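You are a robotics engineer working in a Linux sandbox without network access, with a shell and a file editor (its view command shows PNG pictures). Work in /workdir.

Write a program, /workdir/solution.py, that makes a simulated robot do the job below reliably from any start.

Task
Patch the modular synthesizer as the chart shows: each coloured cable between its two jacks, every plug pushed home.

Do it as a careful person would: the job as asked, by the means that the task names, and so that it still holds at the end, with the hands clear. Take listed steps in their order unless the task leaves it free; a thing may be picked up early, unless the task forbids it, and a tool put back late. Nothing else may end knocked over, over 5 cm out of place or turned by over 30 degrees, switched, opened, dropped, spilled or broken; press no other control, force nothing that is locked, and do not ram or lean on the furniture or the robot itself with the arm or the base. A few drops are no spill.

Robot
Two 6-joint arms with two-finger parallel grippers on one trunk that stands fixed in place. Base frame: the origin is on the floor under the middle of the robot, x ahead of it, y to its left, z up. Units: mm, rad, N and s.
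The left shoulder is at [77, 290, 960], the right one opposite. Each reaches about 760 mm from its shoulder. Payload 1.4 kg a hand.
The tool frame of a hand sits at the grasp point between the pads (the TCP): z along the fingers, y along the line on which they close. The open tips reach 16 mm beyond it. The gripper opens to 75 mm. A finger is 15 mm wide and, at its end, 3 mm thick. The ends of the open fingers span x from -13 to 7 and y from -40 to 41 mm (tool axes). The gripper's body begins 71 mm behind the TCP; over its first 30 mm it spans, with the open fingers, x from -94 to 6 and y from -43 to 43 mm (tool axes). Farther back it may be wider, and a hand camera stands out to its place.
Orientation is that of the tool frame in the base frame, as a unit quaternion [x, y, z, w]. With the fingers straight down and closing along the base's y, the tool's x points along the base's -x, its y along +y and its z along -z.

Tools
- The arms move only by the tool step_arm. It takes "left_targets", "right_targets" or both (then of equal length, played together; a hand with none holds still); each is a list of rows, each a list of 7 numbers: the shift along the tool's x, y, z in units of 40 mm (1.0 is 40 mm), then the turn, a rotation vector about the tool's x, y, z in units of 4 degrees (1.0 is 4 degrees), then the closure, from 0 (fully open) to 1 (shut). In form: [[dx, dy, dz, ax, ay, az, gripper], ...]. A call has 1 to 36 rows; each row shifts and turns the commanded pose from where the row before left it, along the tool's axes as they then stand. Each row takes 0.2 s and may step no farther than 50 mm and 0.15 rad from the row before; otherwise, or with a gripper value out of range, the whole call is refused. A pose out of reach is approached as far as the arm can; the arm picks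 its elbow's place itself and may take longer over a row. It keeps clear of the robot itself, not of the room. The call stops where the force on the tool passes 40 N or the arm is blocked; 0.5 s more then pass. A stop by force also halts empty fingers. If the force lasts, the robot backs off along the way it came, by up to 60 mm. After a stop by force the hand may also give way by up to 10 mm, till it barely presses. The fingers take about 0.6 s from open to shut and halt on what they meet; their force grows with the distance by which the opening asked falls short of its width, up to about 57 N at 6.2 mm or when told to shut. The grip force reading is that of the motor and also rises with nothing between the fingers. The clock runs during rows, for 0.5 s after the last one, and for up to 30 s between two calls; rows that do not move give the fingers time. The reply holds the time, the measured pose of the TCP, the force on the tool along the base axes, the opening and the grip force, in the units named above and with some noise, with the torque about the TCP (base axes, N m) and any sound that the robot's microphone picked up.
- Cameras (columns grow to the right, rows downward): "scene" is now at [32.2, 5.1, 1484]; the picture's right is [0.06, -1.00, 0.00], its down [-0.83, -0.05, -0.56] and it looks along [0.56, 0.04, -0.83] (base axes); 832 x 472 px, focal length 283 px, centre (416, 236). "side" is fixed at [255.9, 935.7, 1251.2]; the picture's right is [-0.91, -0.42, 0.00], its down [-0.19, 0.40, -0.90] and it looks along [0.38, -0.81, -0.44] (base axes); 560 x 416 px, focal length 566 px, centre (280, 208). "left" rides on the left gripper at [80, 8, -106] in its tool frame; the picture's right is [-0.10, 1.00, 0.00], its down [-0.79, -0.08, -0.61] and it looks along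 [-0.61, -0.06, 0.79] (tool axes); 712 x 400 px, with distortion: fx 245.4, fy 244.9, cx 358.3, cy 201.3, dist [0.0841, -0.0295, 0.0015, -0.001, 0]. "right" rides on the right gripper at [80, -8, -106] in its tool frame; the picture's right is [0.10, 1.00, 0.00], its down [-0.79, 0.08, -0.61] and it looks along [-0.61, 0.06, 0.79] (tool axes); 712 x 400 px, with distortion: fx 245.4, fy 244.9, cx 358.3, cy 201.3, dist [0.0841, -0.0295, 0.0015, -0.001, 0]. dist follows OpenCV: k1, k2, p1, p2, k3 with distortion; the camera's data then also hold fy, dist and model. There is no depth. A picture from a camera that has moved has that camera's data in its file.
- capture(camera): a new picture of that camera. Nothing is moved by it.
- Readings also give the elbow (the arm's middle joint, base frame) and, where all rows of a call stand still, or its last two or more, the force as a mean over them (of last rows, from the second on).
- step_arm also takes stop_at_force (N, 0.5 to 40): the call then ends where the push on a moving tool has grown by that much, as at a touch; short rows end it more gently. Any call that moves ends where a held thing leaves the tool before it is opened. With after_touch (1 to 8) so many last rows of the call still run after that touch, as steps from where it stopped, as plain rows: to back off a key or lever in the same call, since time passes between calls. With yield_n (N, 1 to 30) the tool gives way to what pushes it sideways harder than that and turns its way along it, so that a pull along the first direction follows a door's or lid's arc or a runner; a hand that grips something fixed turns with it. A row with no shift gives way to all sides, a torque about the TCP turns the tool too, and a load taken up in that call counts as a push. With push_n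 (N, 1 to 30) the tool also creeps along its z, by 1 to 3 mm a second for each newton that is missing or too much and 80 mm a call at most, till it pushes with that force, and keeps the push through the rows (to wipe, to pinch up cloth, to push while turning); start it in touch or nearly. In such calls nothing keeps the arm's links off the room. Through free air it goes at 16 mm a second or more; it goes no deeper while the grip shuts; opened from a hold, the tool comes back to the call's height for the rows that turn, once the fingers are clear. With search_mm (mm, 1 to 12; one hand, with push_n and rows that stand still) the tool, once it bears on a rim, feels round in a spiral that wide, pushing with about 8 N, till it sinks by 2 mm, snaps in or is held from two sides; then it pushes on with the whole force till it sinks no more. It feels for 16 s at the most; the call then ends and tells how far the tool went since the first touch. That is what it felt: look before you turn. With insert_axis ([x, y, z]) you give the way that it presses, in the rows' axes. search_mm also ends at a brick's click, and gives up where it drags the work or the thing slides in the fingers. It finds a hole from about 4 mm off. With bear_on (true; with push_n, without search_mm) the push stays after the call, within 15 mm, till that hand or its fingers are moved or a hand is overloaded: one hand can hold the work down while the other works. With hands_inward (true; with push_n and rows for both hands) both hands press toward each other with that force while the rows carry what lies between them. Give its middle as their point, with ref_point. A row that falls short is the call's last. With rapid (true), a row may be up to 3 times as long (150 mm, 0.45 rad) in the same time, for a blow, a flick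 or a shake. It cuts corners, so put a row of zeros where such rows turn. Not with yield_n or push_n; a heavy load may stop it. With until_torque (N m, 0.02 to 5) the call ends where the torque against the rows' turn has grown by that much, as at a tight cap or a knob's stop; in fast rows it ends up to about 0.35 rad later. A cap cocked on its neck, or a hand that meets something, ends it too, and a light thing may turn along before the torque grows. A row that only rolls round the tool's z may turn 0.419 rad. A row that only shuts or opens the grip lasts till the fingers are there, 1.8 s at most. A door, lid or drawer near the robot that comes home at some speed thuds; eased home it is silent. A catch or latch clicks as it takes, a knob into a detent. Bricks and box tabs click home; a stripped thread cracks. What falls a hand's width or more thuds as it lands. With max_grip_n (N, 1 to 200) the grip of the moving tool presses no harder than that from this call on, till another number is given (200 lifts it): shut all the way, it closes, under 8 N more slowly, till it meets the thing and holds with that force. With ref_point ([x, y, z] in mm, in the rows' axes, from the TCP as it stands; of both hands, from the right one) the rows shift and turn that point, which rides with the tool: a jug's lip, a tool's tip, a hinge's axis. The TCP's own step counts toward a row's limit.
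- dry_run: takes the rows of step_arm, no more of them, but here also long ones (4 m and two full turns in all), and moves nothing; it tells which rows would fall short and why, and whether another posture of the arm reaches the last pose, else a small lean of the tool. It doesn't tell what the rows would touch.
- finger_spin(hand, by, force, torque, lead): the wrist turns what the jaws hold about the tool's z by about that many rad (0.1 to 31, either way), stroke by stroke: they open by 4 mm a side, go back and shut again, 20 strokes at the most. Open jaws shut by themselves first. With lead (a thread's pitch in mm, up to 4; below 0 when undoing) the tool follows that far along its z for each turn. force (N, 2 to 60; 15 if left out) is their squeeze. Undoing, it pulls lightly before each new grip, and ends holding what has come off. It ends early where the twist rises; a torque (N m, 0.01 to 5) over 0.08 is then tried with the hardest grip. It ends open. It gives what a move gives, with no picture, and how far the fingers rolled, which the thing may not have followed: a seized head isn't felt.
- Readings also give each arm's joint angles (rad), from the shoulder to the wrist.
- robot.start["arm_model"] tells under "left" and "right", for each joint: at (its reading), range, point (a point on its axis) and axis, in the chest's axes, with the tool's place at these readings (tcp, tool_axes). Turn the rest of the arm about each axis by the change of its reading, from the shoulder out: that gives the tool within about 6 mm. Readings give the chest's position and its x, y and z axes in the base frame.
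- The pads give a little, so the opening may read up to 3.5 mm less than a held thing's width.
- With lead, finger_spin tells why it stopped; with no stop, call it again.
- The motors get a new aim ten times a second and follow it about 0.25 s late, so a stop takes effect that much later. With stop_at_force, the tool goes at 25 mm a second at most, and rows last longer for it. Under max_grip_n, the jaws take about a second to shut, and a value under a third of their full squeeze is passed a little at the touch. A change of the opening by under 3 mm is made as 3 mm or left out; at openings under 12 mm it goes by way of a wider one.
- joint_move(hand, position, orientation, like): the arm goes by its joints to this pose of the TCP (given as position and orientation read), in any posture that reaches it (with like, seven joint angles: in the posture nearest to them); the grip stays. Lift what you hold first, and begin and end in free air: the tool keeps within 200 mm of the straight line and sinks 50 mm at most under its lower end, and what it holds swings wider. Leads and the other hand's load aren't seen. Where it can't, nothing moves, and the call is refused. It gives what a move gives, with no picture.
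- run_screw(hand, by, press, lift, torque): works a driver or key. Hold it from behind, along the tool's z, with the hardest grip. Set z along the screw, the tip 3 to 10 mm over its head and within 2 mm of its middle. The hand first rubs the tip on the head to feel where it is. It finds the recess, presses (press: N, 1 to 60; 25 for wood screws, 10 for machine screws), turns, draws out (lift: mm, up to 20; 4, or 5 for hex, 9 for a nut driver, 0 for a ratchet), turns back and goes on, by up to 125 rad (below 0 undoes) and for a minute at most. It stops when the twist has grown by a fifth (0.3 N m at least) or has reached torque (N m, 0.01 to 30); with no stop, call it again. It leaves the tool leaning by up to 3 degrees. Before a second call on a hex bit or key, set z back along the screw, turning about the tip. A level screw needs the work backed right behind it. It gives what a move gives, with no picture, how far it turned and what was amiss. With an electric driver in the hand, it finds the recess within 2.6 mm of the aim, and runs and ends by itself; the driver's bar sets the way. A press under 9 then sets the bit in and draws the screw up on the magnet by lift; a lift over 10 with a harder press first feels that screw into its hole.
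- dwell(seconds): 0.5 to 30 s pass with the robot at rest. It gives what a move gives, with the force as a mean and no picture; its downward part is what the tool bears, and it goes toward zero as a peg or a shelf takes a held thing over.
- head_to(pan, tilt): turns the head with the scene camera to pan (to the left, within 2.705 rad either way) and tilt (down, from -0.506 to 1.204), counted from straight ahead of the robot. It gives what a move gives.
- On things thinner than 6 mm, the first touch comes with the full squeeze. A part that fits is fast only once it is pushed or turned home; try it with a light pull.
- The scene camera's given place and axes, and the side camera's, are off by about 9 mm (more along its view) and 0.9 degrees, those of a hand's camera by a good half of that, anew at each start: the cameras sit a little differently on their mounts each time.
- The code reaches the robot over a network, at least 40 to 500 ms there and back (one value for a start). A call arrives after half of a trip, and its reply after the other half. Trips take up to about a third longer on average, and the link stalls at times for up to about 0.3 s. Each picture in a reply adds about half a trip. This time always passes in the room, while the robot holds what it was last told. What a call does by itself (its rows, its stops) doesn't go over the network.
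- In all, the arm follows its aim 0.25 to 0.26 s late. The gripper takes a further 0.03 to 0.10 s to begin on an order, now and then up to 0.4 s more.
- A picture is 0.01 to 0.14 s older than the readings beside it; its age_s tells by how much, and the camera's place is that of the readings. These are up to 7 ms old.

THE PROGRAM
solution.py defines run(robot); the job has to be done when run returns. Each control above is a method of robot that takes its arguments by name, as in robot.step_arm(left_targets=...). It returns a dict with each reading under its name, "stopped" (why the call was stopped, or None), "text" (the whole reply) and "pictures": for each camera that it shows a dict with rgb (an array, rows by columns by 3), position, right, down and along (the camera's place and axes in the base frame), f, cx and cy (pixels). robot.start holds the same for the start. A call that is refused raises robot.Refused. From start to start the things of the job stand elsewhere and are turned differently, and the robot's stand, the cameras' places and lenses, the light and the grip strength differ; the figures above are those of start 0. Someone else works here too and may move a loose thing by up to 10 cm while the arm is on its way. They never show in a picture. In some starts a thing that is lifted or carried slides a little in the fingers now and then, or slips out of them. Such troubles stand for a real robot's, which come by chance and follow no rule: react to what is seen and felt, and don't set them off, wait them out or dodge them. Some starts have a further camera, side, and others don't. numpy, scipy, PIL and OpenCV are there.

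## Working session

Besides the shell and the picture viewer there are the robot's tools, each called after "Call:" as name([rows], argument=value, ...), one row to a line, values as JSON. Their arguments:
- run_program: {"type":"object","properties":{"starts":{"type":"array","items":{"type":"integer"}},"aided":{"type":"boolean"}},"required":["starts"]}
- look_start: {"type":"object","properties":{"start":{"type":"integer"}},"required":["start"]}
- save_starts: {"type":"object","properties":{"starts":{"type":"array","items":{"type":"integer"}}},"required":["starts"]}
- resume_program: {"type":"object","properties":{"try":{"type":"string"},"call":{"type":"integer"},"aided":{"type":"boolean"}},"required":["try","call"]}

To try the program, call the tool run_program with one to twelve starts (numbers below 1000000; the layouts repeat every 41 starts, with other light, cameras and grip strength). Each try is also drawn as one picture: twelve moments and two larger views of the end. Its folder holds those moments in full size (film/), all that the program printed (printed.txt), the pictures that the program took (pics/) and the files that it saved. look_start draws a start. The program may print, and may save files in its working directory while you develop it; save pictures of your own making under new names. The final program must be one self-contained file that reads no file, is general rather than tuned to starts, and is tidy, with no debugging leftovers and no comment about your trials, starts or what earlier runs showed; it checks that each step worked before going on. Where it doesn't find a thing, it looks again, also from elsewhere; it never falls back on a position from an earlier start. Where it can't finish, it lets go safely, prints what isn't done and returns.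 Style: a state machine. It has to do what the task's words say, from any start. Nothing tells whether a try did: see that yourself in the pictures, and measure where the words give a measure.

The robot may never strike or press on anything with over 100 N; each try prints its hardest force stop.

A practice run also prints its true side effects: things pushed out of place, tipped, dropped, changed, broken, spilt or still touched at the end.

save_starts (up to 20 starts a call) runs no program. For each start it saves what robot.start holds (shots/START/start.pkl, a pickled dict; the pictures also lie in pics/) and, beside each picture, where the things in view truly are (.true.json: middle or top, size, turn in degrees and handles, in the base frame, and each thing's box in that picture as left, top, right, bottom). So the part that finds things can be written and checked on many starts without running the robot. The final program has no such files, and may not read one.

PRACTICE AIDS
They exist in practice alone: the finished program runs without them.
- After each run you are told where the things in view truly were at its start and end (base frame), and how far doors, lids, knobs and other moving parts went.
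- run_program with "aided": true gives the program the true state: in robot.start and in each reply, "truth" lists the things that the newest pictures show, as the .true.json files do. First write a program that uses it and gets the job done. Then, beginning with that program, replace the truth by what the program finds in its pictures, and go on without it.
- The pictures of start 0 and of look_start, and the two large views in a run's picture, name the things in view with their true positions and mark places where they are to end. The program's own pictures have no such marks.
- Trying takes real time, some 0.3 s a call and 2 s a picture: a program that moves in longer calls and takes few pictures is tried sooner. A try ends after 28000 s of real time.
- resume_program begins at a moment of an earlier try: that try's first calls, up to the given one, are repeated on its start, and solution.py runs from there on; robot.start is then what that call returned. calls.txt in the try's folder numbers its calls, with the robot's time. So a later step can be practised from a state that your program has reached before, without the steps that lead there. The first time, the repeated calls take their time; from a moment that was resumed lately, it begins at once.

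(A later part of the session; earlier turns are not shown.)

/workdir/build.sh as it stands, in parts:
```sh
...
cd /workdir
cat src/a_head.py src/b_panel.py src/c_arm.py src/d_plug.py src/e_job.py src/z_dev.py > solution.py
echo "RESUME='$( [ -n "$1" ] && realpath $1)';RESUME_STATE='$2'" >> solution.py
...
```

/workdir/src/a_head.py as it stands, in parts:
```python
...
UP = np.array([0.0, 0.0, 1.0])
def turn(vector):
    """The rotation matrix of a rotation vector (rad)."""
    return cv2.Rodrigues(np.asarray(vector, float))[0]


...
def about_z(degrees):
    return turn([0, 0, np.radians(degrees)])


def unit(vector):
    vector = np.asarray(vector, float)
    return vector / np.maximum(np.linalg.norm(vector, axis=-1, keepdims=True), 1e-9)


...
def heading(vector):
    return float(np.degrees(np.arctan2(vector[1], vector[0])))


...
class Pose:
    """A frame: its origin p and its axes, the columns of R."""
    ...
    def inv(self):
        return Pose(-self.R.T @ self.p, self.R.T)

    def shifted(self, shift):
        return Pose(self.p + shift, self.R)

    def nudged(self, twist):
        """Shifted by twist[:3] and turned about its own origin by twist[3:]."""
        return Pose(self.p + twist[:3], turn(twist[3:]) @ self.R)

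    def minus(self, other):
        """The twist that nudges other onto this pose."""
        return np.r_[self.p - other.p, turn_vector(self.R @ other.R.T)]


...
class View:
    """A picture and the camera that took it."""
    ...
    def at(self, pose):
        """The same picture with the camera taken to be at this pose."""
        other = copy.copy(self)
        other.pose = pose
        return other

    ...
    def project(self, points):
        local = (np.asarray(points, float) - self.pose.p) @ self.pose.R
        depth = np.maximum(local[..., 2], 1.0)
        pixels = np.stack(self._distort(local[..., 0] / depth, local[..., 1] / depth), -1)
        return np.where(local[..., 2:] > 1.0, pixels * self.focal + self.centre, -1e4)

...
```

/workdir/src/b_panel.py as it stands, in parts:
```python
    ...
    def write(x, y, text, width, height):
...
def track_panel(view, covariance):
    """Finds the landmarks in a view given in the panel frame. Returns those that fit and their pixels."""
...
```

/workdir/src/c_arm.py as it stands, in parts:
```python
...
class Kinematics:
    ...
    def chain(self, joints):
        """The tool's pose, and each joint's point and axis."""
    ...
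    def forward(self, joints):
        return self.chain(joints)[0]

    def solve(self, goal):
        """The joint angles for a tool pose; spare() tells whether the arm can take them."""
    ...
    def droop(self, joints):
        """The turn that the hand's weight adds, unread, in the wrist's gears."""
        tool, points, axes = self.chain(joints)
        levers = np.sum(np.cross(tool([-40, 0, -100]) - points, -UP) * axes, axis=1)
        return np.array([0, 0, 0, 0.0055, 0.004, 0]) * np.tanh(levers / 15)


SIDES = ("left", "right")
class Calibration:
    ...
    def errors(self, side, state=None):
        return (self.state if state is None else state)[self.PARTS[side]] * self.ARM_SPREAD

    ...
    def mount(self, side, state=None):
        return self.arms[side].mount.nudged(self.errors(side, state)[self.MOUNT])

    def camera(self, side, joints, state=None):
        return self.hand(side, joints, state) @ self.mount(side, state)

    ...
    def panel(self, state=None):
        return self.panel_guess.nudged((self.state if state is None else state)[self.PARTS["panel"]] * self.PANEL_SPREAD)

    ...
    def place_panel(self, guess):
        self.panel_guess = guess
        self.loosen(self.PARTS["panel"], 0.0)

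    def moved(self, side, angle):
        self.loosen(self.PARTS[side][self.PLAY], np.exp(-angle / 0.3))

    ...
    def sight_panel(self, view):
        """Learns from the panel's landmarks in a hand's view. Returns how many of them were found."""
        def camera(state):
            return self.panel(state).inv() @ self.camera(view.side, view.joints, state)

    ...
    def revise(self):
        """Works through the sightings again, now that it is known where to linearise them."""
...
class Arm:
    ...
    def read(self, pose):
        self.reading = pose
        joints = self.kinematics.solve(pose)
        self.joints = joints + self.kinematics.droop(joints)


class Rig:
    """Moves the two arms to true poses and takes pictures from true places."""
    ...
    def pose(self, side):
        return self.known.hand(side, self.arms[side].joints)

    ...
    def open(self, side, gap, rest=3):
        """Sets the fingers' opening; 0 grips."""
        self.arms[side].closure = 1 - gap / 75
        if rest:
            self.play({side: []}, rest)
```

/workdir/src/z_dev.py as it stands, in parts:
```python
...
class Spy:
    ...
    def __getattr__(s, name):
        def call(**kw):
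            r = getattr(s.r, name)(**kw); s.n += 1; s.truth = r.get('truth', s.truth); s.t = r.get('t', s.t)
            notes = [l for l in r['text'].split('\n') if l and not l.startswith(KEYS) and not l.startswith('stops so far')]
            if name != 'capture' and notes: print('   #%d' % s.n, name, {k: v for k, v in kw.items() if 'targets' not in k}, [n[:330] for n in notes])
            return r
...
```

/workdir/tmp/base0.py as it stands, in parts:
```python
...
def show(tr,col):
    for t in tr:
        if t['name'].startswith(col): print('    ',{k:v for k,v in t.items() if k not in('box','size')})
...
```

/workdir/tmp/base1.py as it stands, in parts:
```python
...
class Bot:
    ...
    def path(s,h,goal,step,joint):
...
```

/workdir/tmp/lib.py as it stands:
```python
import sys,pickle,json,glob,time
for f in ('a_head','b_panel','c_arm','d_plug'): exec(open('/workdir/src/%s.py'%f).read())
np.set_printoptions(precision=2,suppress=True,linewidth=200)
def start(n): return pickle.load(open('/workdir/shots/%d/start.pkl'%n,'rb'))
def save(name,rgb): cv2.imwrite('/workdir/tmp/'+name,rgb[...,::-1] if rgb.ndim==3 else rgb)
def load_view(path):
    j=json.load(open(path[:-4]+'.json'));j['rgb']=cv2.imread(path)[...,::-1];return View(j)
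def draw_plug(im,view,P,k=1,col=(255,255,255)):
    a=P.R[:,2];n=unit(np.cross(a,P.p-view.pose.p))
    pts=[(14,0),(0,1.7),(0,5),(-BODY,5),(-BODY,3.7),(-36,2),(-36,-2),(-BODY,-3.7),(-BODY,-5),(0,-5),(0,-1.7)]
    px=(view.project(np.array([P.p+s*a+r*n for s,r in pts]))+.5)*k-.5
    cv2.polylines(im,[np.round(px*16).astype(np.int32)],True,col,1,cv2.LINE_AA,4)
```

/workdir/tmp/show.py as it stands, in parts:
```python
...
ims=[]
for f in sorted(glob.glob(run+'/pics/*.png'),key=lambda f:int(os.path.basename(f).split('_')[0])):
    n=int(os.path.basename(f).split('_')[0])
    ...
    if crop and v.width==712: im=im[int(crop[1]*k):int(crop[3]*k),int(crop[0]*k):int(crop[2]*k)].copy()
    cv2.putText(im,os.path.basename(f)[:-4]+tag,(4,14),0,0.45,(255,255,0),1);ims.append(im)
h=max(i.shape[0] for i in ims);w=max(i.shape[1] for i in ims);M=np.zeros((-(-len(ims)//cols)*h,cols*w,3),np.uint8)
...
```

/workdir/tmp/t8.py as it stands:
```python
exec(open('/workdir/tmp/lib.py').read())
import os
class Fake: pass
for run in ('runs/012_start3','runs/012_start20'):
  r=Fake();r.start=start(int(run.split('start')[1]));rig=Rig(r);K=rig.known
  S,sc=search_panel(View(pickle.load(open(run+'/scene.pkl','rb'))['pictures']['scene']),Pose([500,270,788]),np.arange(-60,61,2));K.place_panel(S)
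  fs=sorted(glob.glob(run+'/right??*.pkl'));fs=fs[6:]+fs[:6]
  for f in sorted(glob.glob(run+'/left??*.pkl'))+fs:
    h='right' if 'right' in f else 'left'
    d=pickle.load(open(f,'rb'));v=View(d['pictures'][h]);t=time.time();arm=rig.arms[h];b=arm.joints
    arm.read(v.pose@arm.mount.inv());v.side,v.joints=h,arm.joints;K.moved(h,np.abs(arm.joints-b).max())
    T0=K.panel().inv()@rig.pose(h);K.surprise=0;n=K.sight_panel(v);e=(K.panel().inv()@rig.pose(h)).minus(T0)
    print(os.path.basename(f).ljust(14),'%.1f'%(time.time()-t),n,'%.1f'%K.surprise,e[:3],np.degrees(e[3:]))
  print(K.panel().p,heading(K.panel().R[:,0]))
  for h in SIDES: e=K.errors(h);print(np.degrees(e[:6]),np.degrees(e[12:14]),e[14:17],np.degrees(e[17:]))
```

View /workdir/tmp/a.png

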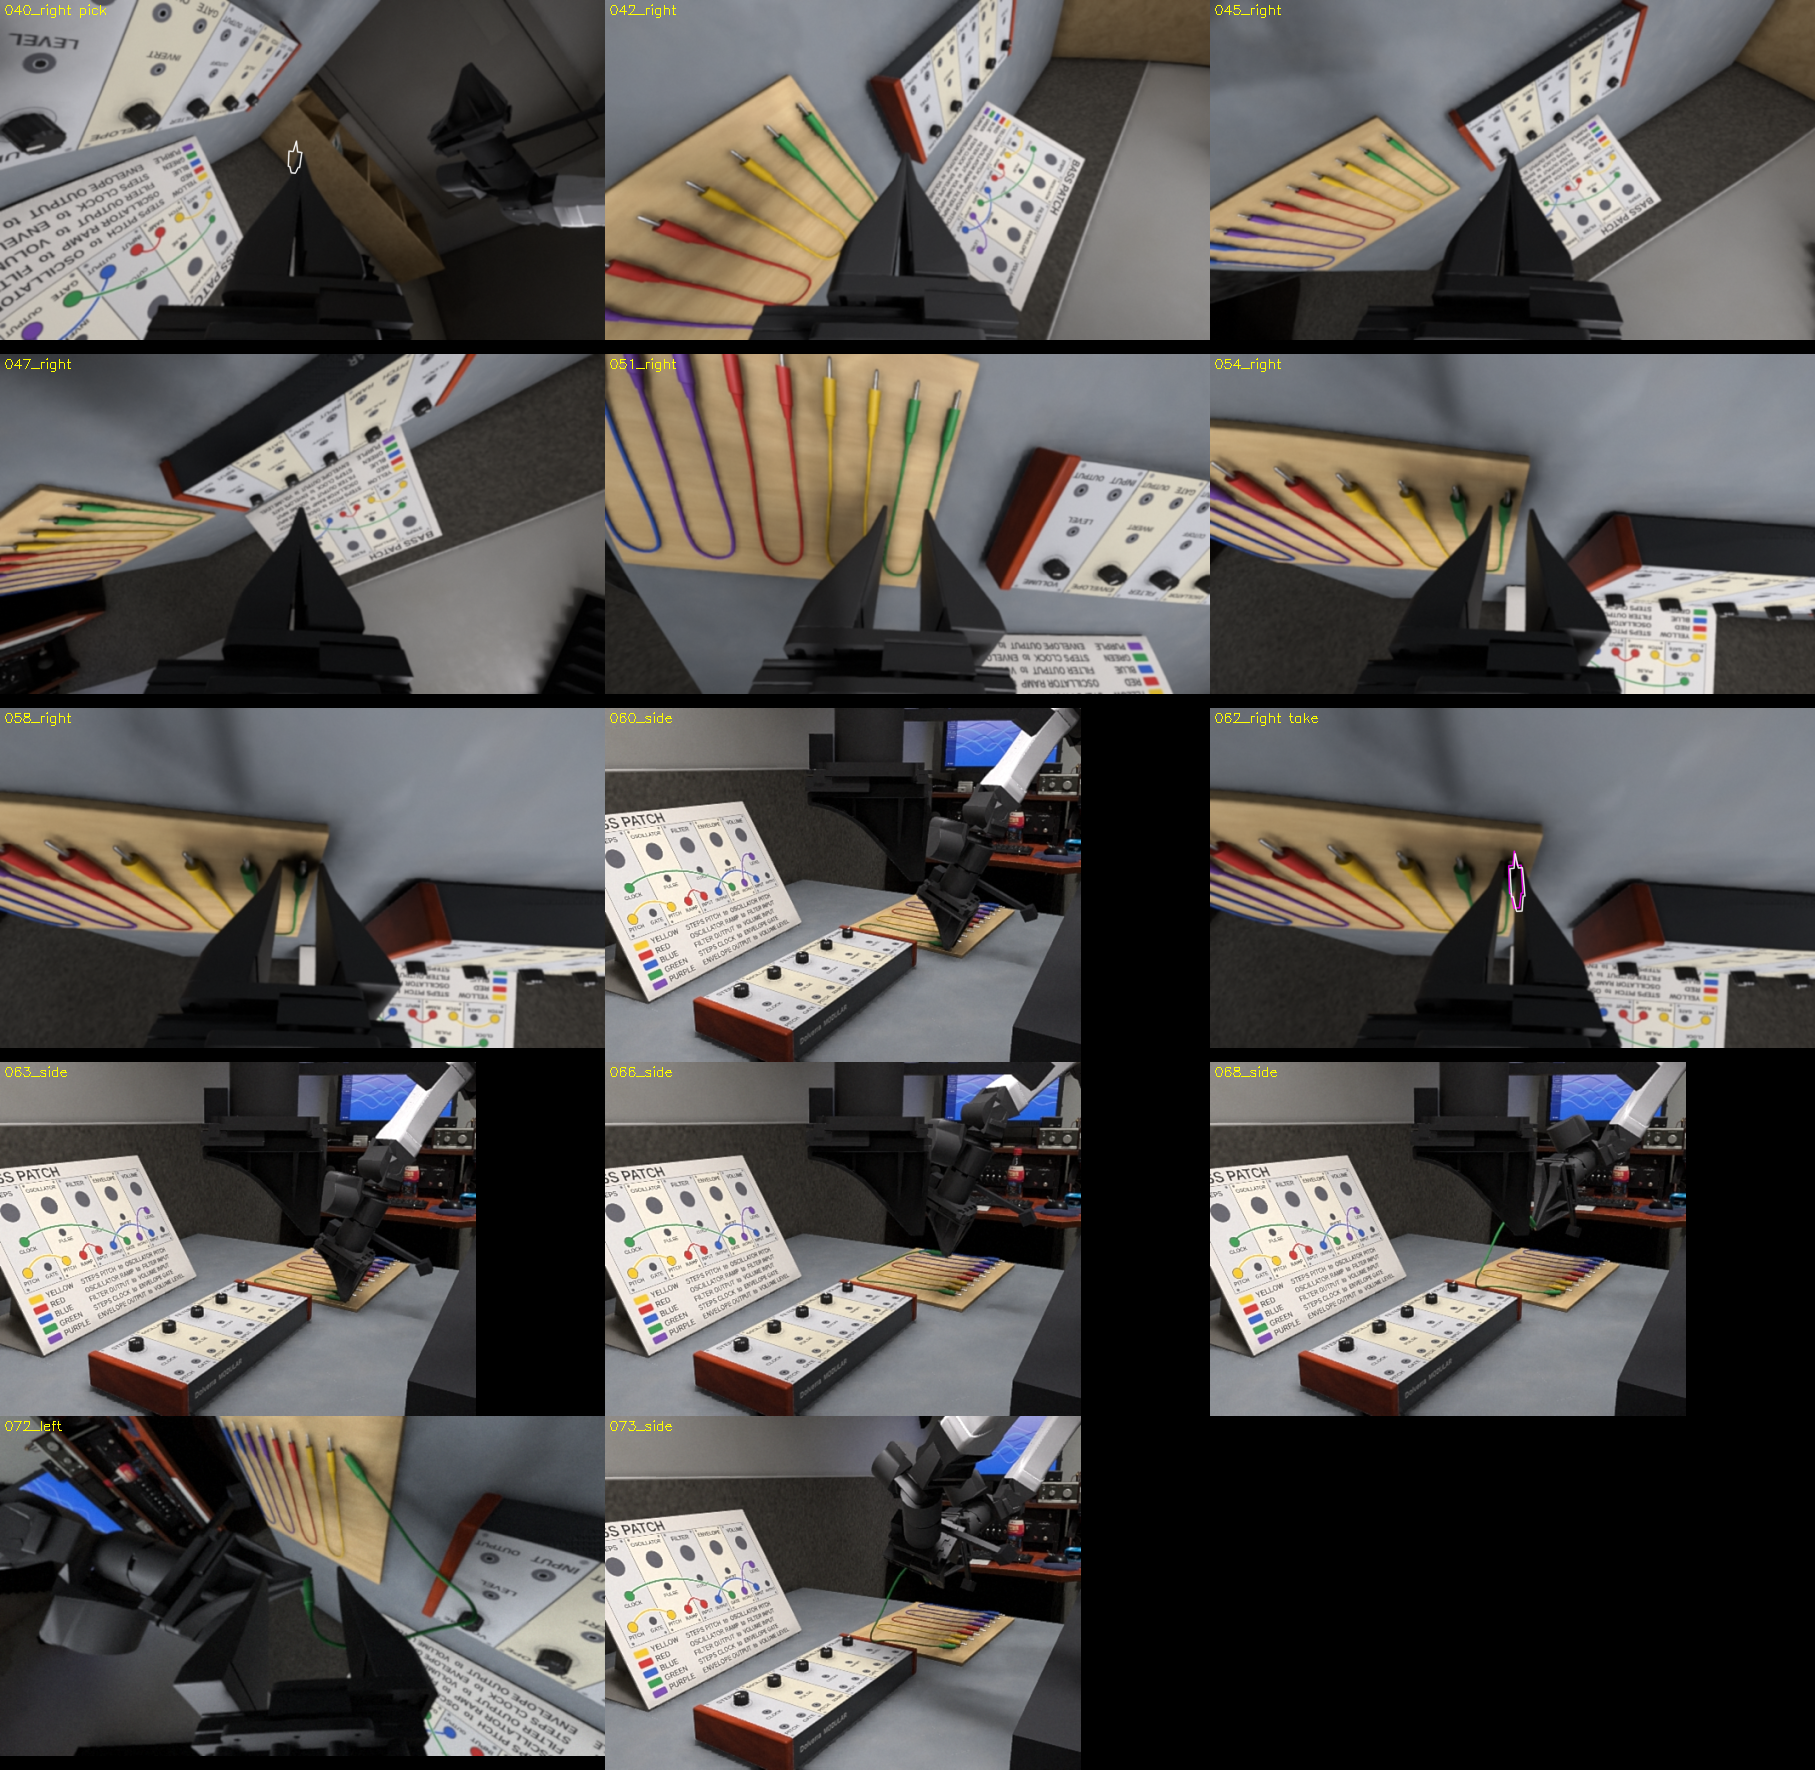

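```bash
cd /workdir; python3 - <<'E'
s=open('src/z_dev.py').read()
s=s.replace("""            notes = [l""","""            for c, pic in (r.get('pictures') or {}).items():
                import json
                cv2.imwrite('p_%03d_%s.png' % (s.n, c), pic['rgb'][..., ::-1], [cv2.IMWRITE_PNG_COMPRESSION, 1])
                json.dump({k: np.asarray(v).tolist() for k, v in pic.items() if k != 'rgb'}, open('p_%03d_%s.json' % (s.n, c), 'w'))
            notes = [l""")
open('src/z_dev.py','w').write(s)
s=open('tmp/show.py').read()
s=s.replace("run+'/pics/*.png'","run+'/p_*.png'").replace("split('_')[0]","split('_')[1]").replace("[:-4]+tag","[2:-4]+tag")
open('tmp/show.py','w').write(s)
import glob,shutil,os
calls=[int(l.split()[0]) for l in open('runs/014_start3/calls.txt') if 'capture' in l]
pics=[f for f in sorted(glob.glob('runs/014_start3/pics/*.png')) if '/000_' not in f]
print(len(calls),len(pics))
for n,f in zip(calls,pics):
    c=os.path.basename(f)[4:-4]
    for e in ('.png','.json'): shutil.copy(f[:-4]+e,'runs/014_start3/p_%03d_%s%s'%(n,c,e))
E
cat > tmp/t12.py <<'E'
exec(open('/workdir/tmp/lib.py').read())
import os
class Fake: pass
run=sys.argv[1];last=int(sys.argv[2])
r=Fake();r.start=start(int(run.split('start')[1])%41);rig=Rig(r);K=rig.known
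K.place_panel(Pose([float(x) for x in sys.argv[3:5]]+[788],about_z(float(sys.argv[5]))))
if len(sys.argv)>6: K.covariance[40:,40:]*=.002
for f in sorted(glob.glob(run+'/p_*.png')):
    n=int(os.path.basename(f)[2:5]);h=f[:-4].split('_')[-1]
    if n>last or h not in SIDES: continue
    v=load_view(f);arm=rig.arms[h];b=arm.joints
    arm.read(v.pose@arm.mount.inv());v.side,v.joints=h,arm.joints;K.moved(h,np.abs(arm.joints-b).max())
    T0=K.panel().inv()@rig.pose(h);K.surprise=0;m=K.sight_panel(v);e=(K.panel().inv()@rig.pose(h)).minus(T0)
    res=K.sightings[-1][1](K.state)
    print(n,h,m,'%.1f'%K.surprise,e[:3],np.degrees(e[3:]),'rms px %.2f'%(res.std()*.4),np.degrees(K.errors(h)[6:12]),json.load(open(f[:-4]+'.json'))['age_s'])
K.revise()
print(K.panel().p,heading(K.panel().R[:,0]))
for h in SIDES:
    e=K.errors(h);print(np.degrees(e[:6]),np.degrees(e[12:14]),e[14:17],np.degrees(e[17:]))
    e=np.sqrt(np.diag(K.covariance))[K.PARTS[h]]*K.ARM_SPREAD;print('  +-',np.degrees(e[:6]),np.degrees(e[12:14]),e[14:17],np.degrees(e[17:]))
E
python3 tmp/t12.py runs/014_start3 36 490 275 -2;  python3 tmp/t12.py runs/014_start3 36 468 277 -2 fix; python3 tmp/t8.py | tail -52 | grep -v pkl
```

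```text
37 37
4 left 22 1.8 [19.99 -1.13  0.06] [-0.26 -1.41  3.6 ] rms px 0.20 [-0.    0.   -0.   -0.    0.    0.01] 0.046
6 left 22 4.8 [8.85 4.27 2.01] [-0.34 -0.33 -0.33] rms px 0.11 [-0.01 -0.   -0.   -0.02 -0.03  0.05] 0.046
8 left 17 1.3 [-0.01  0.98 -2.12] [-0.26  0.05 -0.19] rms px 0.19 [ 0.01 -0.01 -0.   -0.01 -0.03  0.01] 0.025
10 left 14 0.8 [-0.2   0.03  0.55] [0.22 0.15 0.03] rms px 0.22 [ 0.01 -0.    0.    0.04  0.01 -0.1 ] 0.02
12 left 18 1.0 [-0.46 -1.19 -0.21] [-0.07 -0.08 -0.02] rms px 0.11 [ 0.01 -0.   -0.    0.   -0.05  0.04] 0.025
14 left 13 0.3 [-0.06 -0.06 -0.1 ] [-0.13 -0.01  0.02] rms px 0.17 [-0.01  0.    0.    0.   -0.03  0.03] 0.041
16 left 14 3.8 [-0.02  0.08 -0.82] [0.21 0.11 0.15] rms px 0.19 [ 0.    0.06  0.04 -0.02  0.05  0.15] 0.042
18 left 19 2.0 [-0.21 -0.69 -0.54] [-0.04  0.13 -0.17] rms px 0.21 [ 0.05  0.04  0.02  0.04 -0.04 -0.08] 0.019
20 left 15 2.0 [ 0.46 -0.35  0.23] [-0.12  0.07 -0.12] rms px 0.24 [ 0.03  0.   -0.02 -0.02 -0.07  0.03] 0.027
23 right 22 7.1 [  0.24 -15.53 -16.02] [-2.27  3.42 -4.33] rms px 0.17 [-0.01  0.    0.    0.01  0.    0.03] 0.031
25 right 17 11.3 [ 7.81  0.42 -5.54] [-0.6   0.82  0.75] rms px 0.12 [ 0.    0.02  0.01 -0.04 -0.05 -0.04] 0.041
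27 right 19 8.4 [-3.49 -1.45 -1.28] [-0.55 -0.06 -0.21] rms px 0.17 [ 0.06  0.04  0.01  0.06 -0.06 -0.01] 0.04
29 right 16 38.2 [-5.38 -0.43  8.57] [ 0.48 -0.26  1.21] rms px 0.21 [ 0.06 -0.08 -0.08 -0.08 -0.27 -0.1 ] 0.04
31 right 15 15.6 [4.52 0.29 1.17] [ 0.05 -0.65 -0.02] rms px 0.22 [-0.07 -0.06 -0.07 -0.24 -0.   -0.26] 0.043
33 right 22 2.9 [ 0.61 -0.44  0.95] [ 0.03 -0.17 -0.11] rms px 0.10 [-0.02 -0.07 -0.03 -0.03  0.09 -0.  ] 0.035
35 right 15 5.6 [ 0.77 -1.07 -0.53] [ 0.01 -0.12 -0.26] rms px 0.17 [-0.08  0.03  0.03  0.03  0.09  0.15] 0.034
[466.4  266.77 788.  ] -3.469675794773782
[ 1.19  0.11 -0.02  0.13  0.49  3.35] [-0.12 -0.27] [4.84 1.99 0.47] [ 0.04 -0.37 -0.24]
  +- [0.14 0.2  0.16 0.13 0.1  0.57] [0.09 0.17] [0.27 1.3  0.46] [0.08 0.08 0.56]
[-1.94  0.26  1.71  3.24 -1.07  4.34] [-0.56 -1.14] [0.2  2.32 5.53] [-0.13 -0.03  0.18]
  +- [0.08 0.32 0.23 0.18 0.14 0.59] [0.23 0.19] [0.42 1.29 0.66] [0.12 0.09 0.57]
4 left 22 2.8 [2.3  0.23 0.66] [-0.26 -1.22  3.44] rms px 0.20 [ 0.   -0.    0.    0.    0.    0.03] 0.046
6 left 22 1.3 [1.16 0.44 2.  ] [-0.33 -0.07  0.08] rms px 0.11 [-0.02 -0.   -0.   -0.02 -0.02  0.04] 0.046
8 left 17 2.1 [-0.37  0.6  -1.96] [-0.16  0.18 -0.01] rms px 0.19 [ 0.   -0.01  0.01  0.03 -0.05  0.04] 0.025
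10 left 14 1.5 [-0.39 -0.04  0.59] [ 0.07 -0.04 -0.18] rms px 0.22 [-0.   -0.01 -0.    0.01 -0.05 -0.07] 0.02
12 left 18 0.3 [ 0.05 -0.03  0.02] [-0.1   0.03  0.04] rms px 0.11 [-0.    0.01 -0.   -0.02 -0.02  0.03] 0.025
14 left 13 0.4 [0.31 0.06 0.16] [-0.12 -0.07  0.04] rms px 0.17 [-0.01 -0.   -0.01 -0.03 -0.03  0.04] 0.041
16 left 14 3.8 [ 0.16  0.2  -0.73] [0.23 0.07 0.19] rms px 0.19 [-0.    0.06  0.03 -0.04  0.07  0.18] 0.042
18 left 19 2.0 [-0.08 -0.74 -0.43] [-0.03  0.11 -0.18] rms px 0.21 [ 0.06  0.03  0.02  0.03 -0.05 -0.08] 0.019
20 left 14 4.7 [ 0.69 -0.18  0.03] [-0.23  0.19 -0.11] rms px 0.27 [ 0.02  0.01 -0.03  0.01 -0.09  0.08] 0.027
23 right 22 7.4 [ -0.12 -14.86 -16.66] [-2.17  3.29 -4.08] rms px 0.17 [-0.01  0.01  0.    0.01  0.    0.03] 0.031
25 right 17 32.4 [ 7.   -5.85 -4.57] [-0.75  1.13  0.91] rms px 0.23 [-0.06 -0.03  0.02 -0.   -0.11 -0.12] 0.041
27 right 19 20.4 [ 0.69  4.21 -0.4 ] [-0.85 -0.44 -0.33] rms px 0.18 [-0.02  0.06  0.02  0.15 -0.07 -0.2 ] 0.04
29 right 0 66.9 [0. 0. 0.] [0. 0. 0.] rms px 1.37 [-0.  0.  0.  0. -0. -0.] 0.04
31 right 15 23.8 [1.06 2.11 4.28] [0.95 0.01 0.69] rms px 0.26 [ 0.06 -0.02 -0.05 -0.07 -0.29  0.  ] 0.043
33 right 21 4.8 [-0.49 -1.93 -0.02] [-0.16 -0.22 -0.24] rms px 0.14 [-0.02 -0.03  0.    0.05  0.1   0.06] 0.035
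35 right 16 10.8 [0.22 0.11 0.82] [ 0.23 -0.47 -0.1 ] rms px 0.26 [-0.03  0.   -0.   -0.16  0.05  0.02] 0.034
[466.6  268.28 788.  ] -3.1576787724075044
[ 0.99  0.1  -0.05  0.17  0.5   3.45] [-0.08 -0.25] [4.75 1.96 0.48] [ 0.03 -0.35 -0.25]
  +- [0.16 0.2  0.16 0.14 0.1  0.57] [0.1  0.18] [0.27 1.3  0.47] [0.08 0.08 0.56]
[-1.97  0.77  1.32  2.99 -0.94  3.89] [-0.37 -0.9 ] [0.34 2.35 4.3 ] [-0.11 -0.19  0.15]
  +- [0.1  0.37 0.26 0.2  0.17 0.6 ] [0.26 0.21] [0.45 1.32 0.94] [0.12 0.11 0.57]
[499.82 362.1  788.  ] -3.615135386183779
[ 1.94  0.48  0.55 -2.2   3.03 -1.72] [-0.31 -1.01] [-4.8  -0.54  9.46] [-0.06  0.32  0.06]
[-1.56  0.32 -0.2   1.63 -1.44  0.24] [-0.64 -0.5 ] [ 1.64  1.27 -1.07] [ 0.4   0.46 -0.31]
```

```bash
cd /workdir; cat > tmp/t13.py <<'E'
exec(open('/workdir/tmp/lib.py').read())
import os
class Fake: pass
r=Fake();r.start=start(3);rig=Rig(r);K=rig.known
K.place_panel(Pose([468,277,788],about_z(-2)));K.covariance[40:,40:]*=.002
V=[(f,View(pickle.load(open(f,'rb'))['pictures']['right' if 'right' in f else 'left'])) for f in sorted(glob.glob('runs/012_start3/*t??.pkl'))]
V=V[:26]+V[32:]+V[26:32]
V+=[(f,load_view(f)) for f in sorted(glob.glob('runs/014_start3/p_0[0-3]*t.png'))[:16]]
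D=[]
for f,v in V:
    h='right' if 'right' in f else 'left';arm=rig.arms[h]
    arm.read(v.pose@arm.mount.inv());v.side,v.joints=h,arm.joints;K.moved(h,9)
    cam=K.panel().inv()@K.camera(h,v.joints)
    root=np.diag([6,6,6,.03,.03,.03]) if len(D) else np.diag([12,12,12,.05,.05,.05])
    m,p=track_panel(v.at(cam),root@root*(4 if sum(d[1]==h for d in D)<3 else 1))
    if len(m)>=6: D.append((os.path.basename(f),h,v,m,p))
    K.surprise=0;T0=K.panel().inv()@rig.pose(h);n=K.sight_panel(v);e=(K.panel().inv()@rig.pose(h)).minus(T0)
    if h=='right': print(f,n,len(m),'%.1f'%K.surprise,e[:3],np.degrees(e[3:]),v.joints)
K.revise()
print(K.panel().p,heading(K.panel().R[:,0]))
for h in SIDES:
    e=K.errors(h);print(np.degrees(e[:6]),np.degrees(e[12:14]),e[14:17],np.degrees(e[17:]))
pickle.dump([(a,h,(v.pose.p,v.pose.R,v.focal,v.centre,v.dist,v.joints),m,p) for a,h,v,m,p in D],open('tmp/D3.pk','wb'))
E
python3 tmp/t13.py; python3 tmp/show.py 14 23 35 3 0.85
```

```text
runs/012_start3/right06.pkl 13 13 7.1 [ -5.92 -13.92 -12.02] [-4.08  4.92 -3.33] [0.82 0.82 1.21 0.66 1.07 0.26]
runs/012_start3/right07.pkl 20 20 14.6 [10.7  -4.81  5.3 ] [ 0.58 -0.02 -0.48] [0.69 0.85 1.28 0.36 1.08 1.04]
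runs/012_start3/right08.pkl 20 20 6.3 [ 0.8  -1.48 -1.68] [-0.54 -0.15 -0.3 ] [0.79 0.87 1.05 0.85 1.25 1.16]
runs/012_start3/right09.pkl 8 8 8.3 [ 1.65  3.38 -1.18] [ 0.37 -0.49 -0.11] [0.74 0.91 0.89 0.95 1.51 1.37]
runs/012_start3/right10.pkl 10 10 9.0 [-0.78  0.81 -2.64] [-0.25 -0.15 -0.01] [0.89 0.84 1.16 0.61 1.76 1.35]
runs/012_start3/right11.pkl 9 9 2.6 [-0.36 -0.58 -1.42] [-0.2   0.29 -0.04] [0.72 0.81 1.33 0.43 1.41 1.59]
runs/012_start3/right12.pkl 16 17 11.3 [-2.61  2.49 -3.1 ] [-0.03  0.21  0.43] [1.   1.06 0.79 0.53 1.75 1.89]
runs/012_start3/right13.pkl 17 17 9.9 [ 0.93 -1.51 -2.29] [-0.38  0.02 -0.32] [1.03 0.99 0.75 0.8  1.77 1.76]
runs/012_start3/right14.pkl 13 13 18.5 [ 2.46 -1.55  1.38] [ 0.01 -0.47 -0.42] [1.04 1.01 0.86 0.73 2.06 1.76]
runs/012_start3/right15.pkl 0 0 0.0 [0. 0. 0.] [0. 0. 0.] [0.75 1.19 0.53 0.68 1.71 1.59]
runs/012_start3/right00.pkl 11 11 17.5 [0.64 2.82 2.4 ] [ 0.9  -0.01  0.21] [ 0.71  0.8   1.18  0.65  1.49 -0.89]
runs/012_start3/right01.pkl 7 8 3.5 [0.64 0.6  1.24] [ 0.37 -0.13 -0.05] [ 0.82  0.8   1.24  0.34  1.94 -1.07]
runs/012_start3/right02.pkl 9 9 12.6 [-0.36  0.78  0.55] [0.28 0.18 0.37] [ 0.98  0.92  1.18  0.29  1.94 -0.9 ]
runs/012_start3/right03.pkl 11 11 11.2 [1.32 1.17 1.98] [ 0.35 -0.28  0.23] [ 0.91  0.94  1.08  0.52  2.06 -0.68]
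runs/012_start3/right04.pkl 23 23 14.6 [2.28 0.81 1.4 ] [ 0.2  -0.45 -0.18] [ 0.69  1.    0.73  0.99  1.77 -0.25]
runs/012_start3/right05.pkl 19 19 2.9 [-0.42 -0.55 -0.2 ] [-0.04  0.17  0.12] [0.89 0.79 1.19 0.68 1.79 0.03]
runs/014_start3/p_023_right.png 22 22 7.2 [ 1.78 -0.92  0.65] [ 0.   -0.23 -0.32] [0.85 0.89 0.74 1.08 1.68 0.2 ]
runs/014_start3/p_025_right.png 17 17 36.3 [-0.44 -1.82 -0.34] [-0.04  0.18  0.06] [ 1.29  0.88  1.14  0.3   2.33 -0.31]
runs/014_start3/p_027_right.png 20 20 28.7 [-1.75 -1.97 -3.03] [-0.24  0.54  0.38] [ 1.12  0.48  1.85 -0.2   1.88 -0.83]
runs/014_start3/p_029_right.png 16 16 35.8 [-4.49 -0.03  1.5 ] [-0.11  0.7   0.81] [ 0.73  0.78  1.51 -0.33  0.82  0.5 ]
runs/014_start3/p_031_right.png 15 16 3.8 [0.41 0.5  1.14] [ 0.28 -0.06  0.14] [ 0.52  0.18  2.3  -0.16  1.06  1.18]
runs/014_start3/p_033_right.png 21 22 8.0 [ 1.05 -1.15  0.83] [-0.11 -0.25 -0.21] [1.17 0.28 1.59 0.64 1.84 1.52]
runs/014_start3/p_035_right.png 16 16 6.6 [ 1.24 -0.89  1.14] [-0.01 -0.34 -0.2 ] [1.31 1.03 0.74 0.9  2.35 1.65]
[466.13 268.01 788.  ] -3.32231335212739
[1.02 0.16 0.04 0.09 0.52 3.35] [-0.11 -0.3 ] [4.78 2.23 0.24] [-0.   -0.37 -0.24]
[-1.89  0.55  1.64  3.   -0.99  4.05] [-0.38 -1.09] [0.12 2.67 6.11] [0.02 0.   0.15]
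7 (1020, 1815, 3)
```

View /workdir/tmp/a.png

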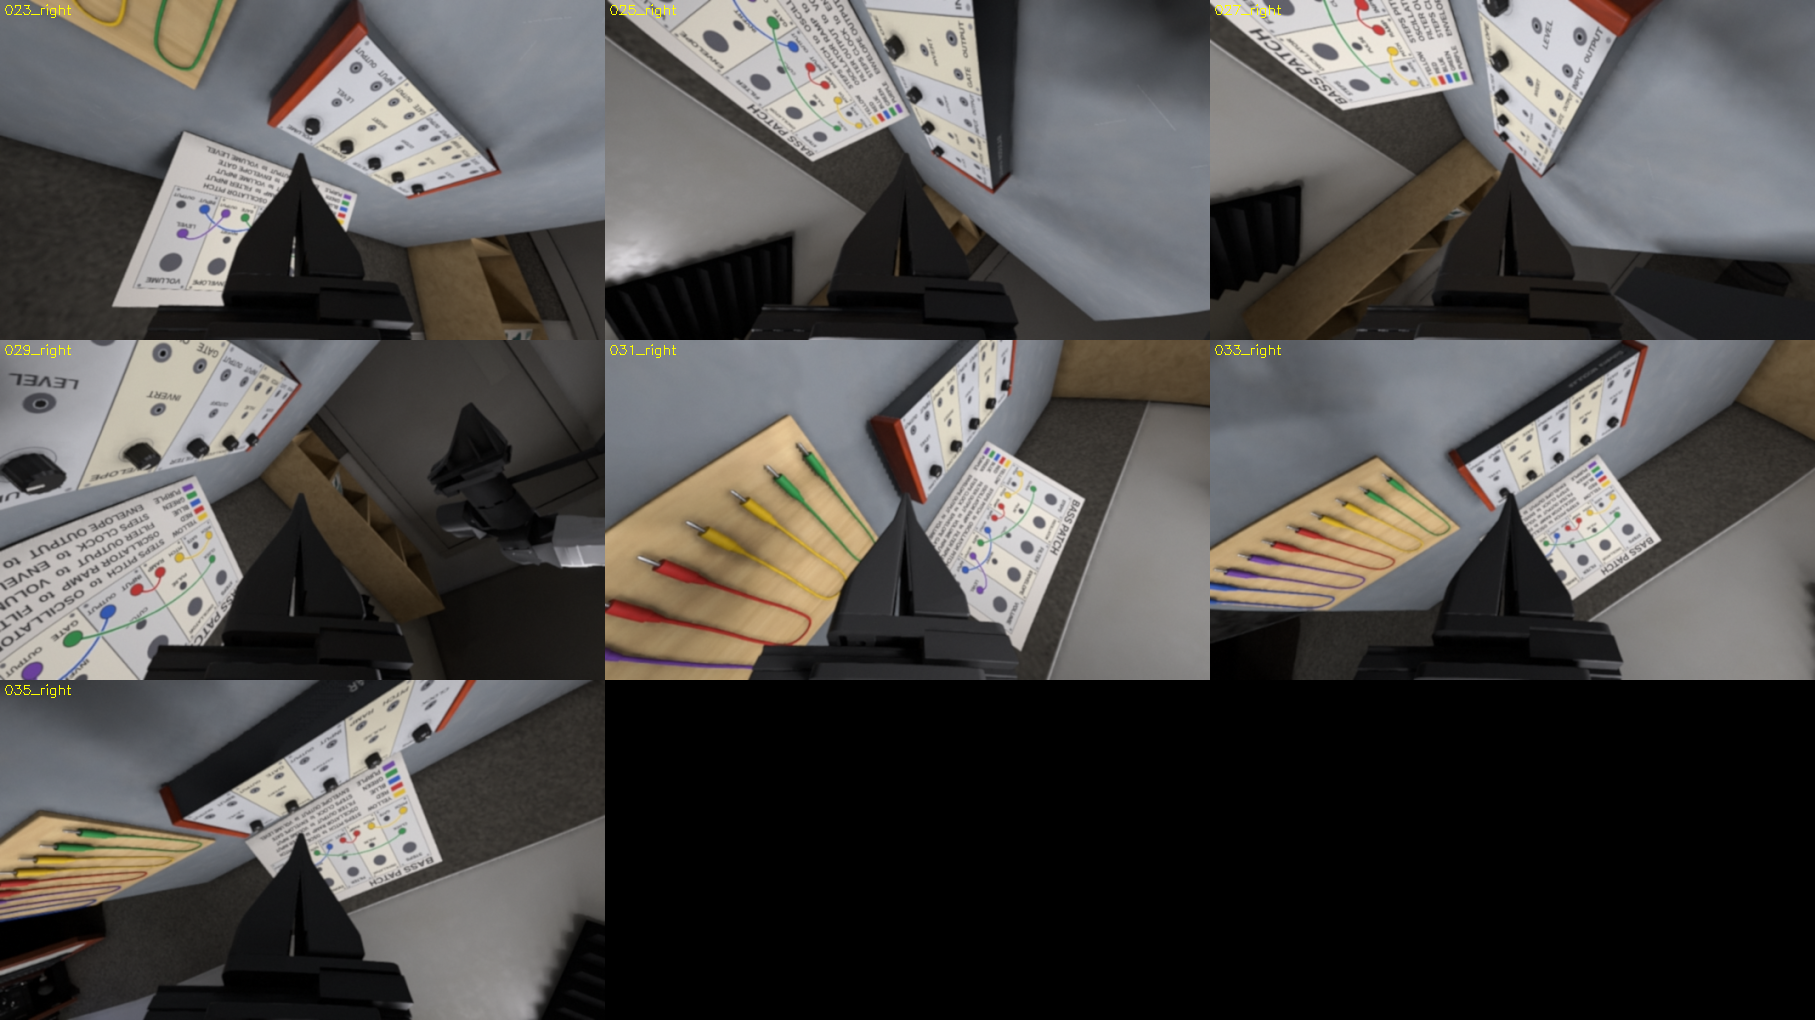

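```bash
cd /workdir; cat > tmp/t14.py <<'E'
exec(open('/workdir/tmp/lib.py').read())
class Fake: pass
r=Fake();r.start=start(3);rig=Rig(r);K=rig.known
S0=Pose([468,277,788],about_z(-2))
D=pickle.load(open('tmp/D3.pk','rb'));M=[]
for a,h,(p,R,f,c,d,q),m,px in D:
    v=object.__new__(View);v.pose=S0.inv()@Pose(p,R);v.focal=f;v.centre=c;v.dist=d
    res=lambda x:(v.at(v.pose.nudged(x)).project(m)-px).ravel()/.3
    o=least_squares(res,np.zeros(6),x_scale=[1,1,1,.01,.01,.01]);cam=v.pose.nudged(o.x)
    C=np.linalg.inv(o.jac.T@o.jac)
    k=rig.arms[h].kinematics;T,P,A=k.chain(q);cp=(T@rig.arms[h].mount).p
    J=np.vstack([np.cross(A,cp-P).T,A.T])*K.ARM_SPREAD[6:12]
    W=np.linalg.inv(np.linalg.cholesky(C+J@J.T))
    M.append((a,h,k.solve(Pose(p,R)@rig.arms[h].mount.inv()),cam,W,np.sqrt(np.diag(C))))
import copy
EX={'base':(3,5),'gain':(6,.02),'len':(18,2),'axis':(18,.005),'sag':(5,.01),'droop':(2,.005),'sin':(12,.02),'pz':(3,1)}
def model(h,q,x,names):
    k=copy.copy(rig.arms[h].kinematics);e=x[:14]*K.ARM_SPREAD[np.r_[0:6,12:20]];i=14;E={}
    for n in names: E[n]=x[i:i+EX[n][0]]*EX[n][1];i+=EX[n][0]
    dr=k.droop(q);qq=q+e[:6]+dr
    if 'gain' in E: qq=qq+E['gain']*(q-k.home)
    if 'sin' in E: qq=qq+E['sin'][:6]*np.sin(q)+E['sin'][6:]*np.cos(q)
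    if 'droop' in E: qq[3:5]+=E['droop']*dr[3:5]/[.0055,.004]
    if 'sag' in E:
        T,P,A=k.chain(q);lev=np.sum(np.cross(T([-40,0,-100])-P,-UP)*A,1)/[1,400,300,100,100,100];qq[1:]+=E['sag']*lev[1:]
    if 'len' in E: k.points=k.points+E['len'].reshape(6,3)
    if 'axis' in E: k.axes=unit(k.axes+E['axis'].reshape(6,3))
    pv=k.points[0];L=turn([*e[6:8],0]);T=Pose(pv-L@pv,L)@k.forward(qq)
    if 'base' in E: T=T.shifted(E['base'])
    if 'pz' in E: T=Pose(S0.p)@Pose([0,0,E['pz'][0]*3],turn([*(E['pz'][1:]*.005),0]))@Pose(-S0.p)@T
    return T@rig.arms[h].mount.nudged(e[8:]),E
if __name__=='__main__':
 for h in SIDES:
  for names in ([],['base'],['pz'],['gain'],['sin'],['len'],['axis'],['sag'],['droop']):
    n=14+sum(EX[k][0] for k in names);V=[m for m in M if m[1]==h]
    def f(x):
        S=S0.nudged(np.r_[x[-3:-1]*.5,0,0,0,x[-1]*.005])
        return np.concatenate([W@(S.inv()@model(h,q,x,names)[0]).minus(cam) for a,_,q,cam,W,_ in V]+[x])
    o=least_squares(f,np.zeros(n+3));x=o.x
    print(h,names,'chi2 %.0f / %d'%(2*o.cost,6*len(V)),np.degrees(x[:8]*K.ARM_SPREAD[np.r_[0:6,12:14]]),x[8:11]*5,x[14:],flush=True)
E
python3 tmp/t14.py
```

```text
left [] chi2 119 / 210 [-0.26  0.2  -0.07  0.14  0.52  3.69 -0.02 -0.28] [4.68 1.91 0.31] [-1.54 -0.19  1.06]
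left ['base'] chi2 110 / 210 [-0.01  0.24  0.09 -0.04  0.51  3.69 -0.02 -0.28] [4.78 1.88 0.41] [ 0.23  0.38  0.2  -0.02 -0.04  0.16]
left ['pz'] chi2 113 / 210 [-0.25  0.24  0.05 -0.02  0.5   3.68  0.04 -0.42] [4.76 1.87 0.49] [-0.03 -0.2   0.56 -1.   -0.2   0.98]
left ['gain'] chi2 112 / 210 [-0.26  0.04 -0.12  0.23  0.5   3.66 -0.01 -0.16] [4.75 1.87 0.47] [ 0.02  0.2   0.08  0.03  0.09 -0.03 -1.62 -0.18  1.05]
left ['sin'] chi2 107 / 210 [-0.36  0.25 -0.46  0.74  0.53  3.71  0.   -0.14] [4.76 1.88 0.51] [ 0.03  0.19  0.3  -0.27 -0.05 -0.03  0.08 -0.27 -0.19 -0.44 -0.09 -0.06 -1.52 -0.19  1.04]
left ['len'] chi2 109 / 210 [-0.22  0.2  -0.06  0.16  0.47  3.68  0.02 -0.29] [3.68 2.29 0.27] [ 0.54  0.19  0.01 -0.1   0.06  0.14  0.01 -0.01  0.17  0.15 -0.09  0.02  0.18  0.28  0.05  0.56  0.24 -0.   -0.26 -0.21  0.87]
left ['axis'] chi2 111 / 210 [-0.24  0.16 -0.01 -0.07  0.59  3.74 -0.05 -0.25] [ 4.83  1.88 -0.18] [ 0.11  0.1  -0.    0.45 -0.28  0.06 -0.29  0.18 -0.06 -0.6   0.37 -0.1   0.03  0.05 -0.76  0.84  0.05 -0.   -1.34 -0.21  1.09]
left ['sag'] chi2 114 / 210 [-0.27 -0.12  0.03  0.15  0.5   3.69 -0.   -0.21] [4.71 1.87 0.34] [ 0.41 -0.16  0.09 -0.23  0.17 -1.76 -0.18  1.06]
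left ['droop'] chi2 117 / 210 [-0.26  0.12 -0.06  0.16  0.51  3.69 -0.01 -0.2 ] [4.68 1.93 0.23] [-0.2  -0.2  -1.51 -0.19  1.05]
right [] chi2 220 / 132 [-1.47  1.36 -0.04  3.72 -0.99  4.62 -0.55 -1.26] [-0.09  3.96  7.58] [-3.83 -4.12 -4.89]
right ['base'] chi2 149 / 132 [-0.49  1.41  0.48  3.46 -0.96  4.63 -0.34 -1.4 ] [0.05 3.53 7.24] [ 2.51 -0.66  0.16 -0.25  0.07 -1.58]
right ['pz'] chi2 192 / 132 [-1.5   1.56  0.25  3.23 -0.97  4.62 -0.04 -1.28] [-0.03  3.66  8.06] [-0.72 -1.92  0.28 -2.25 -1.85 -5.01]
right ['gain'] chi2 168 / 132 [-1.43  0.84 -0.53  4.29 -1.08  4.62 -0.82 -1.07] [0.01 3.82 7.61] [-0.08  0.7   0.61  0.12  0.37 -0.01 -2.6  -2.4  -4.79]
right ['sin'] chi2 166 / 132 [-1.7   1.06 -0.42  3.66 -0.86  4.57 -0.9  -1.04] [0.04 3.81 7.6 ] [ 0.12  0.63 -0.06  0.32 -0.23  0.04  0.17 -0.35 -0.7   0.37 -0.42  0.1  -2.54 -2.3  -4.81]
right ['len'] chi2 140 / 132 [-1.2   1.78 -0.6   4.07 -0.76  4.67 -0.4  -1.2 ] [-0.88  3.13  6.24] [ 1.22  0.52  0.07  0.62  0.3  -0.91  0.12  0.06  0.61  0.52  0.25  0.24  0.47 -0.99  1.03  0.48 -0.24 -0.   -0.87 -0.04 -4.53]
right ['axis'] chi2 177 / 132 [-1.48  0.83 -0.04  3.3  -0.68  4.6  -0.37 -0.55] [0.23 3.53 6.54] [-2.59  0.56 -0.04 -0.5  -0.24  0.2   0.05  0.02  0.42 -0.33 -0.17 -0.87  0.33 -0.67  1.64 -1.19 -1.22 -0.   -2.96 -2.91 -4.78]
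right ['sag'] chi2 201 / 132 [-1.46  0.39 -0.01  3.63 -1.02  4.61 -0.77 -1.04] [-0.1   3.9   7.59] [ 0.94 -0.14  0.41 -1.29 -0.08 -3.72 -3.96 -4.87]
right ['droop'] chi2 209 / 132 [-1.47  1.04 -0.11  3.74 -1.04  4.63 -0.83 -1.02] [-0.11  3.93  7.49] [ 0.17 -0.8  -3.69 -3.92 -4.9 ]
```

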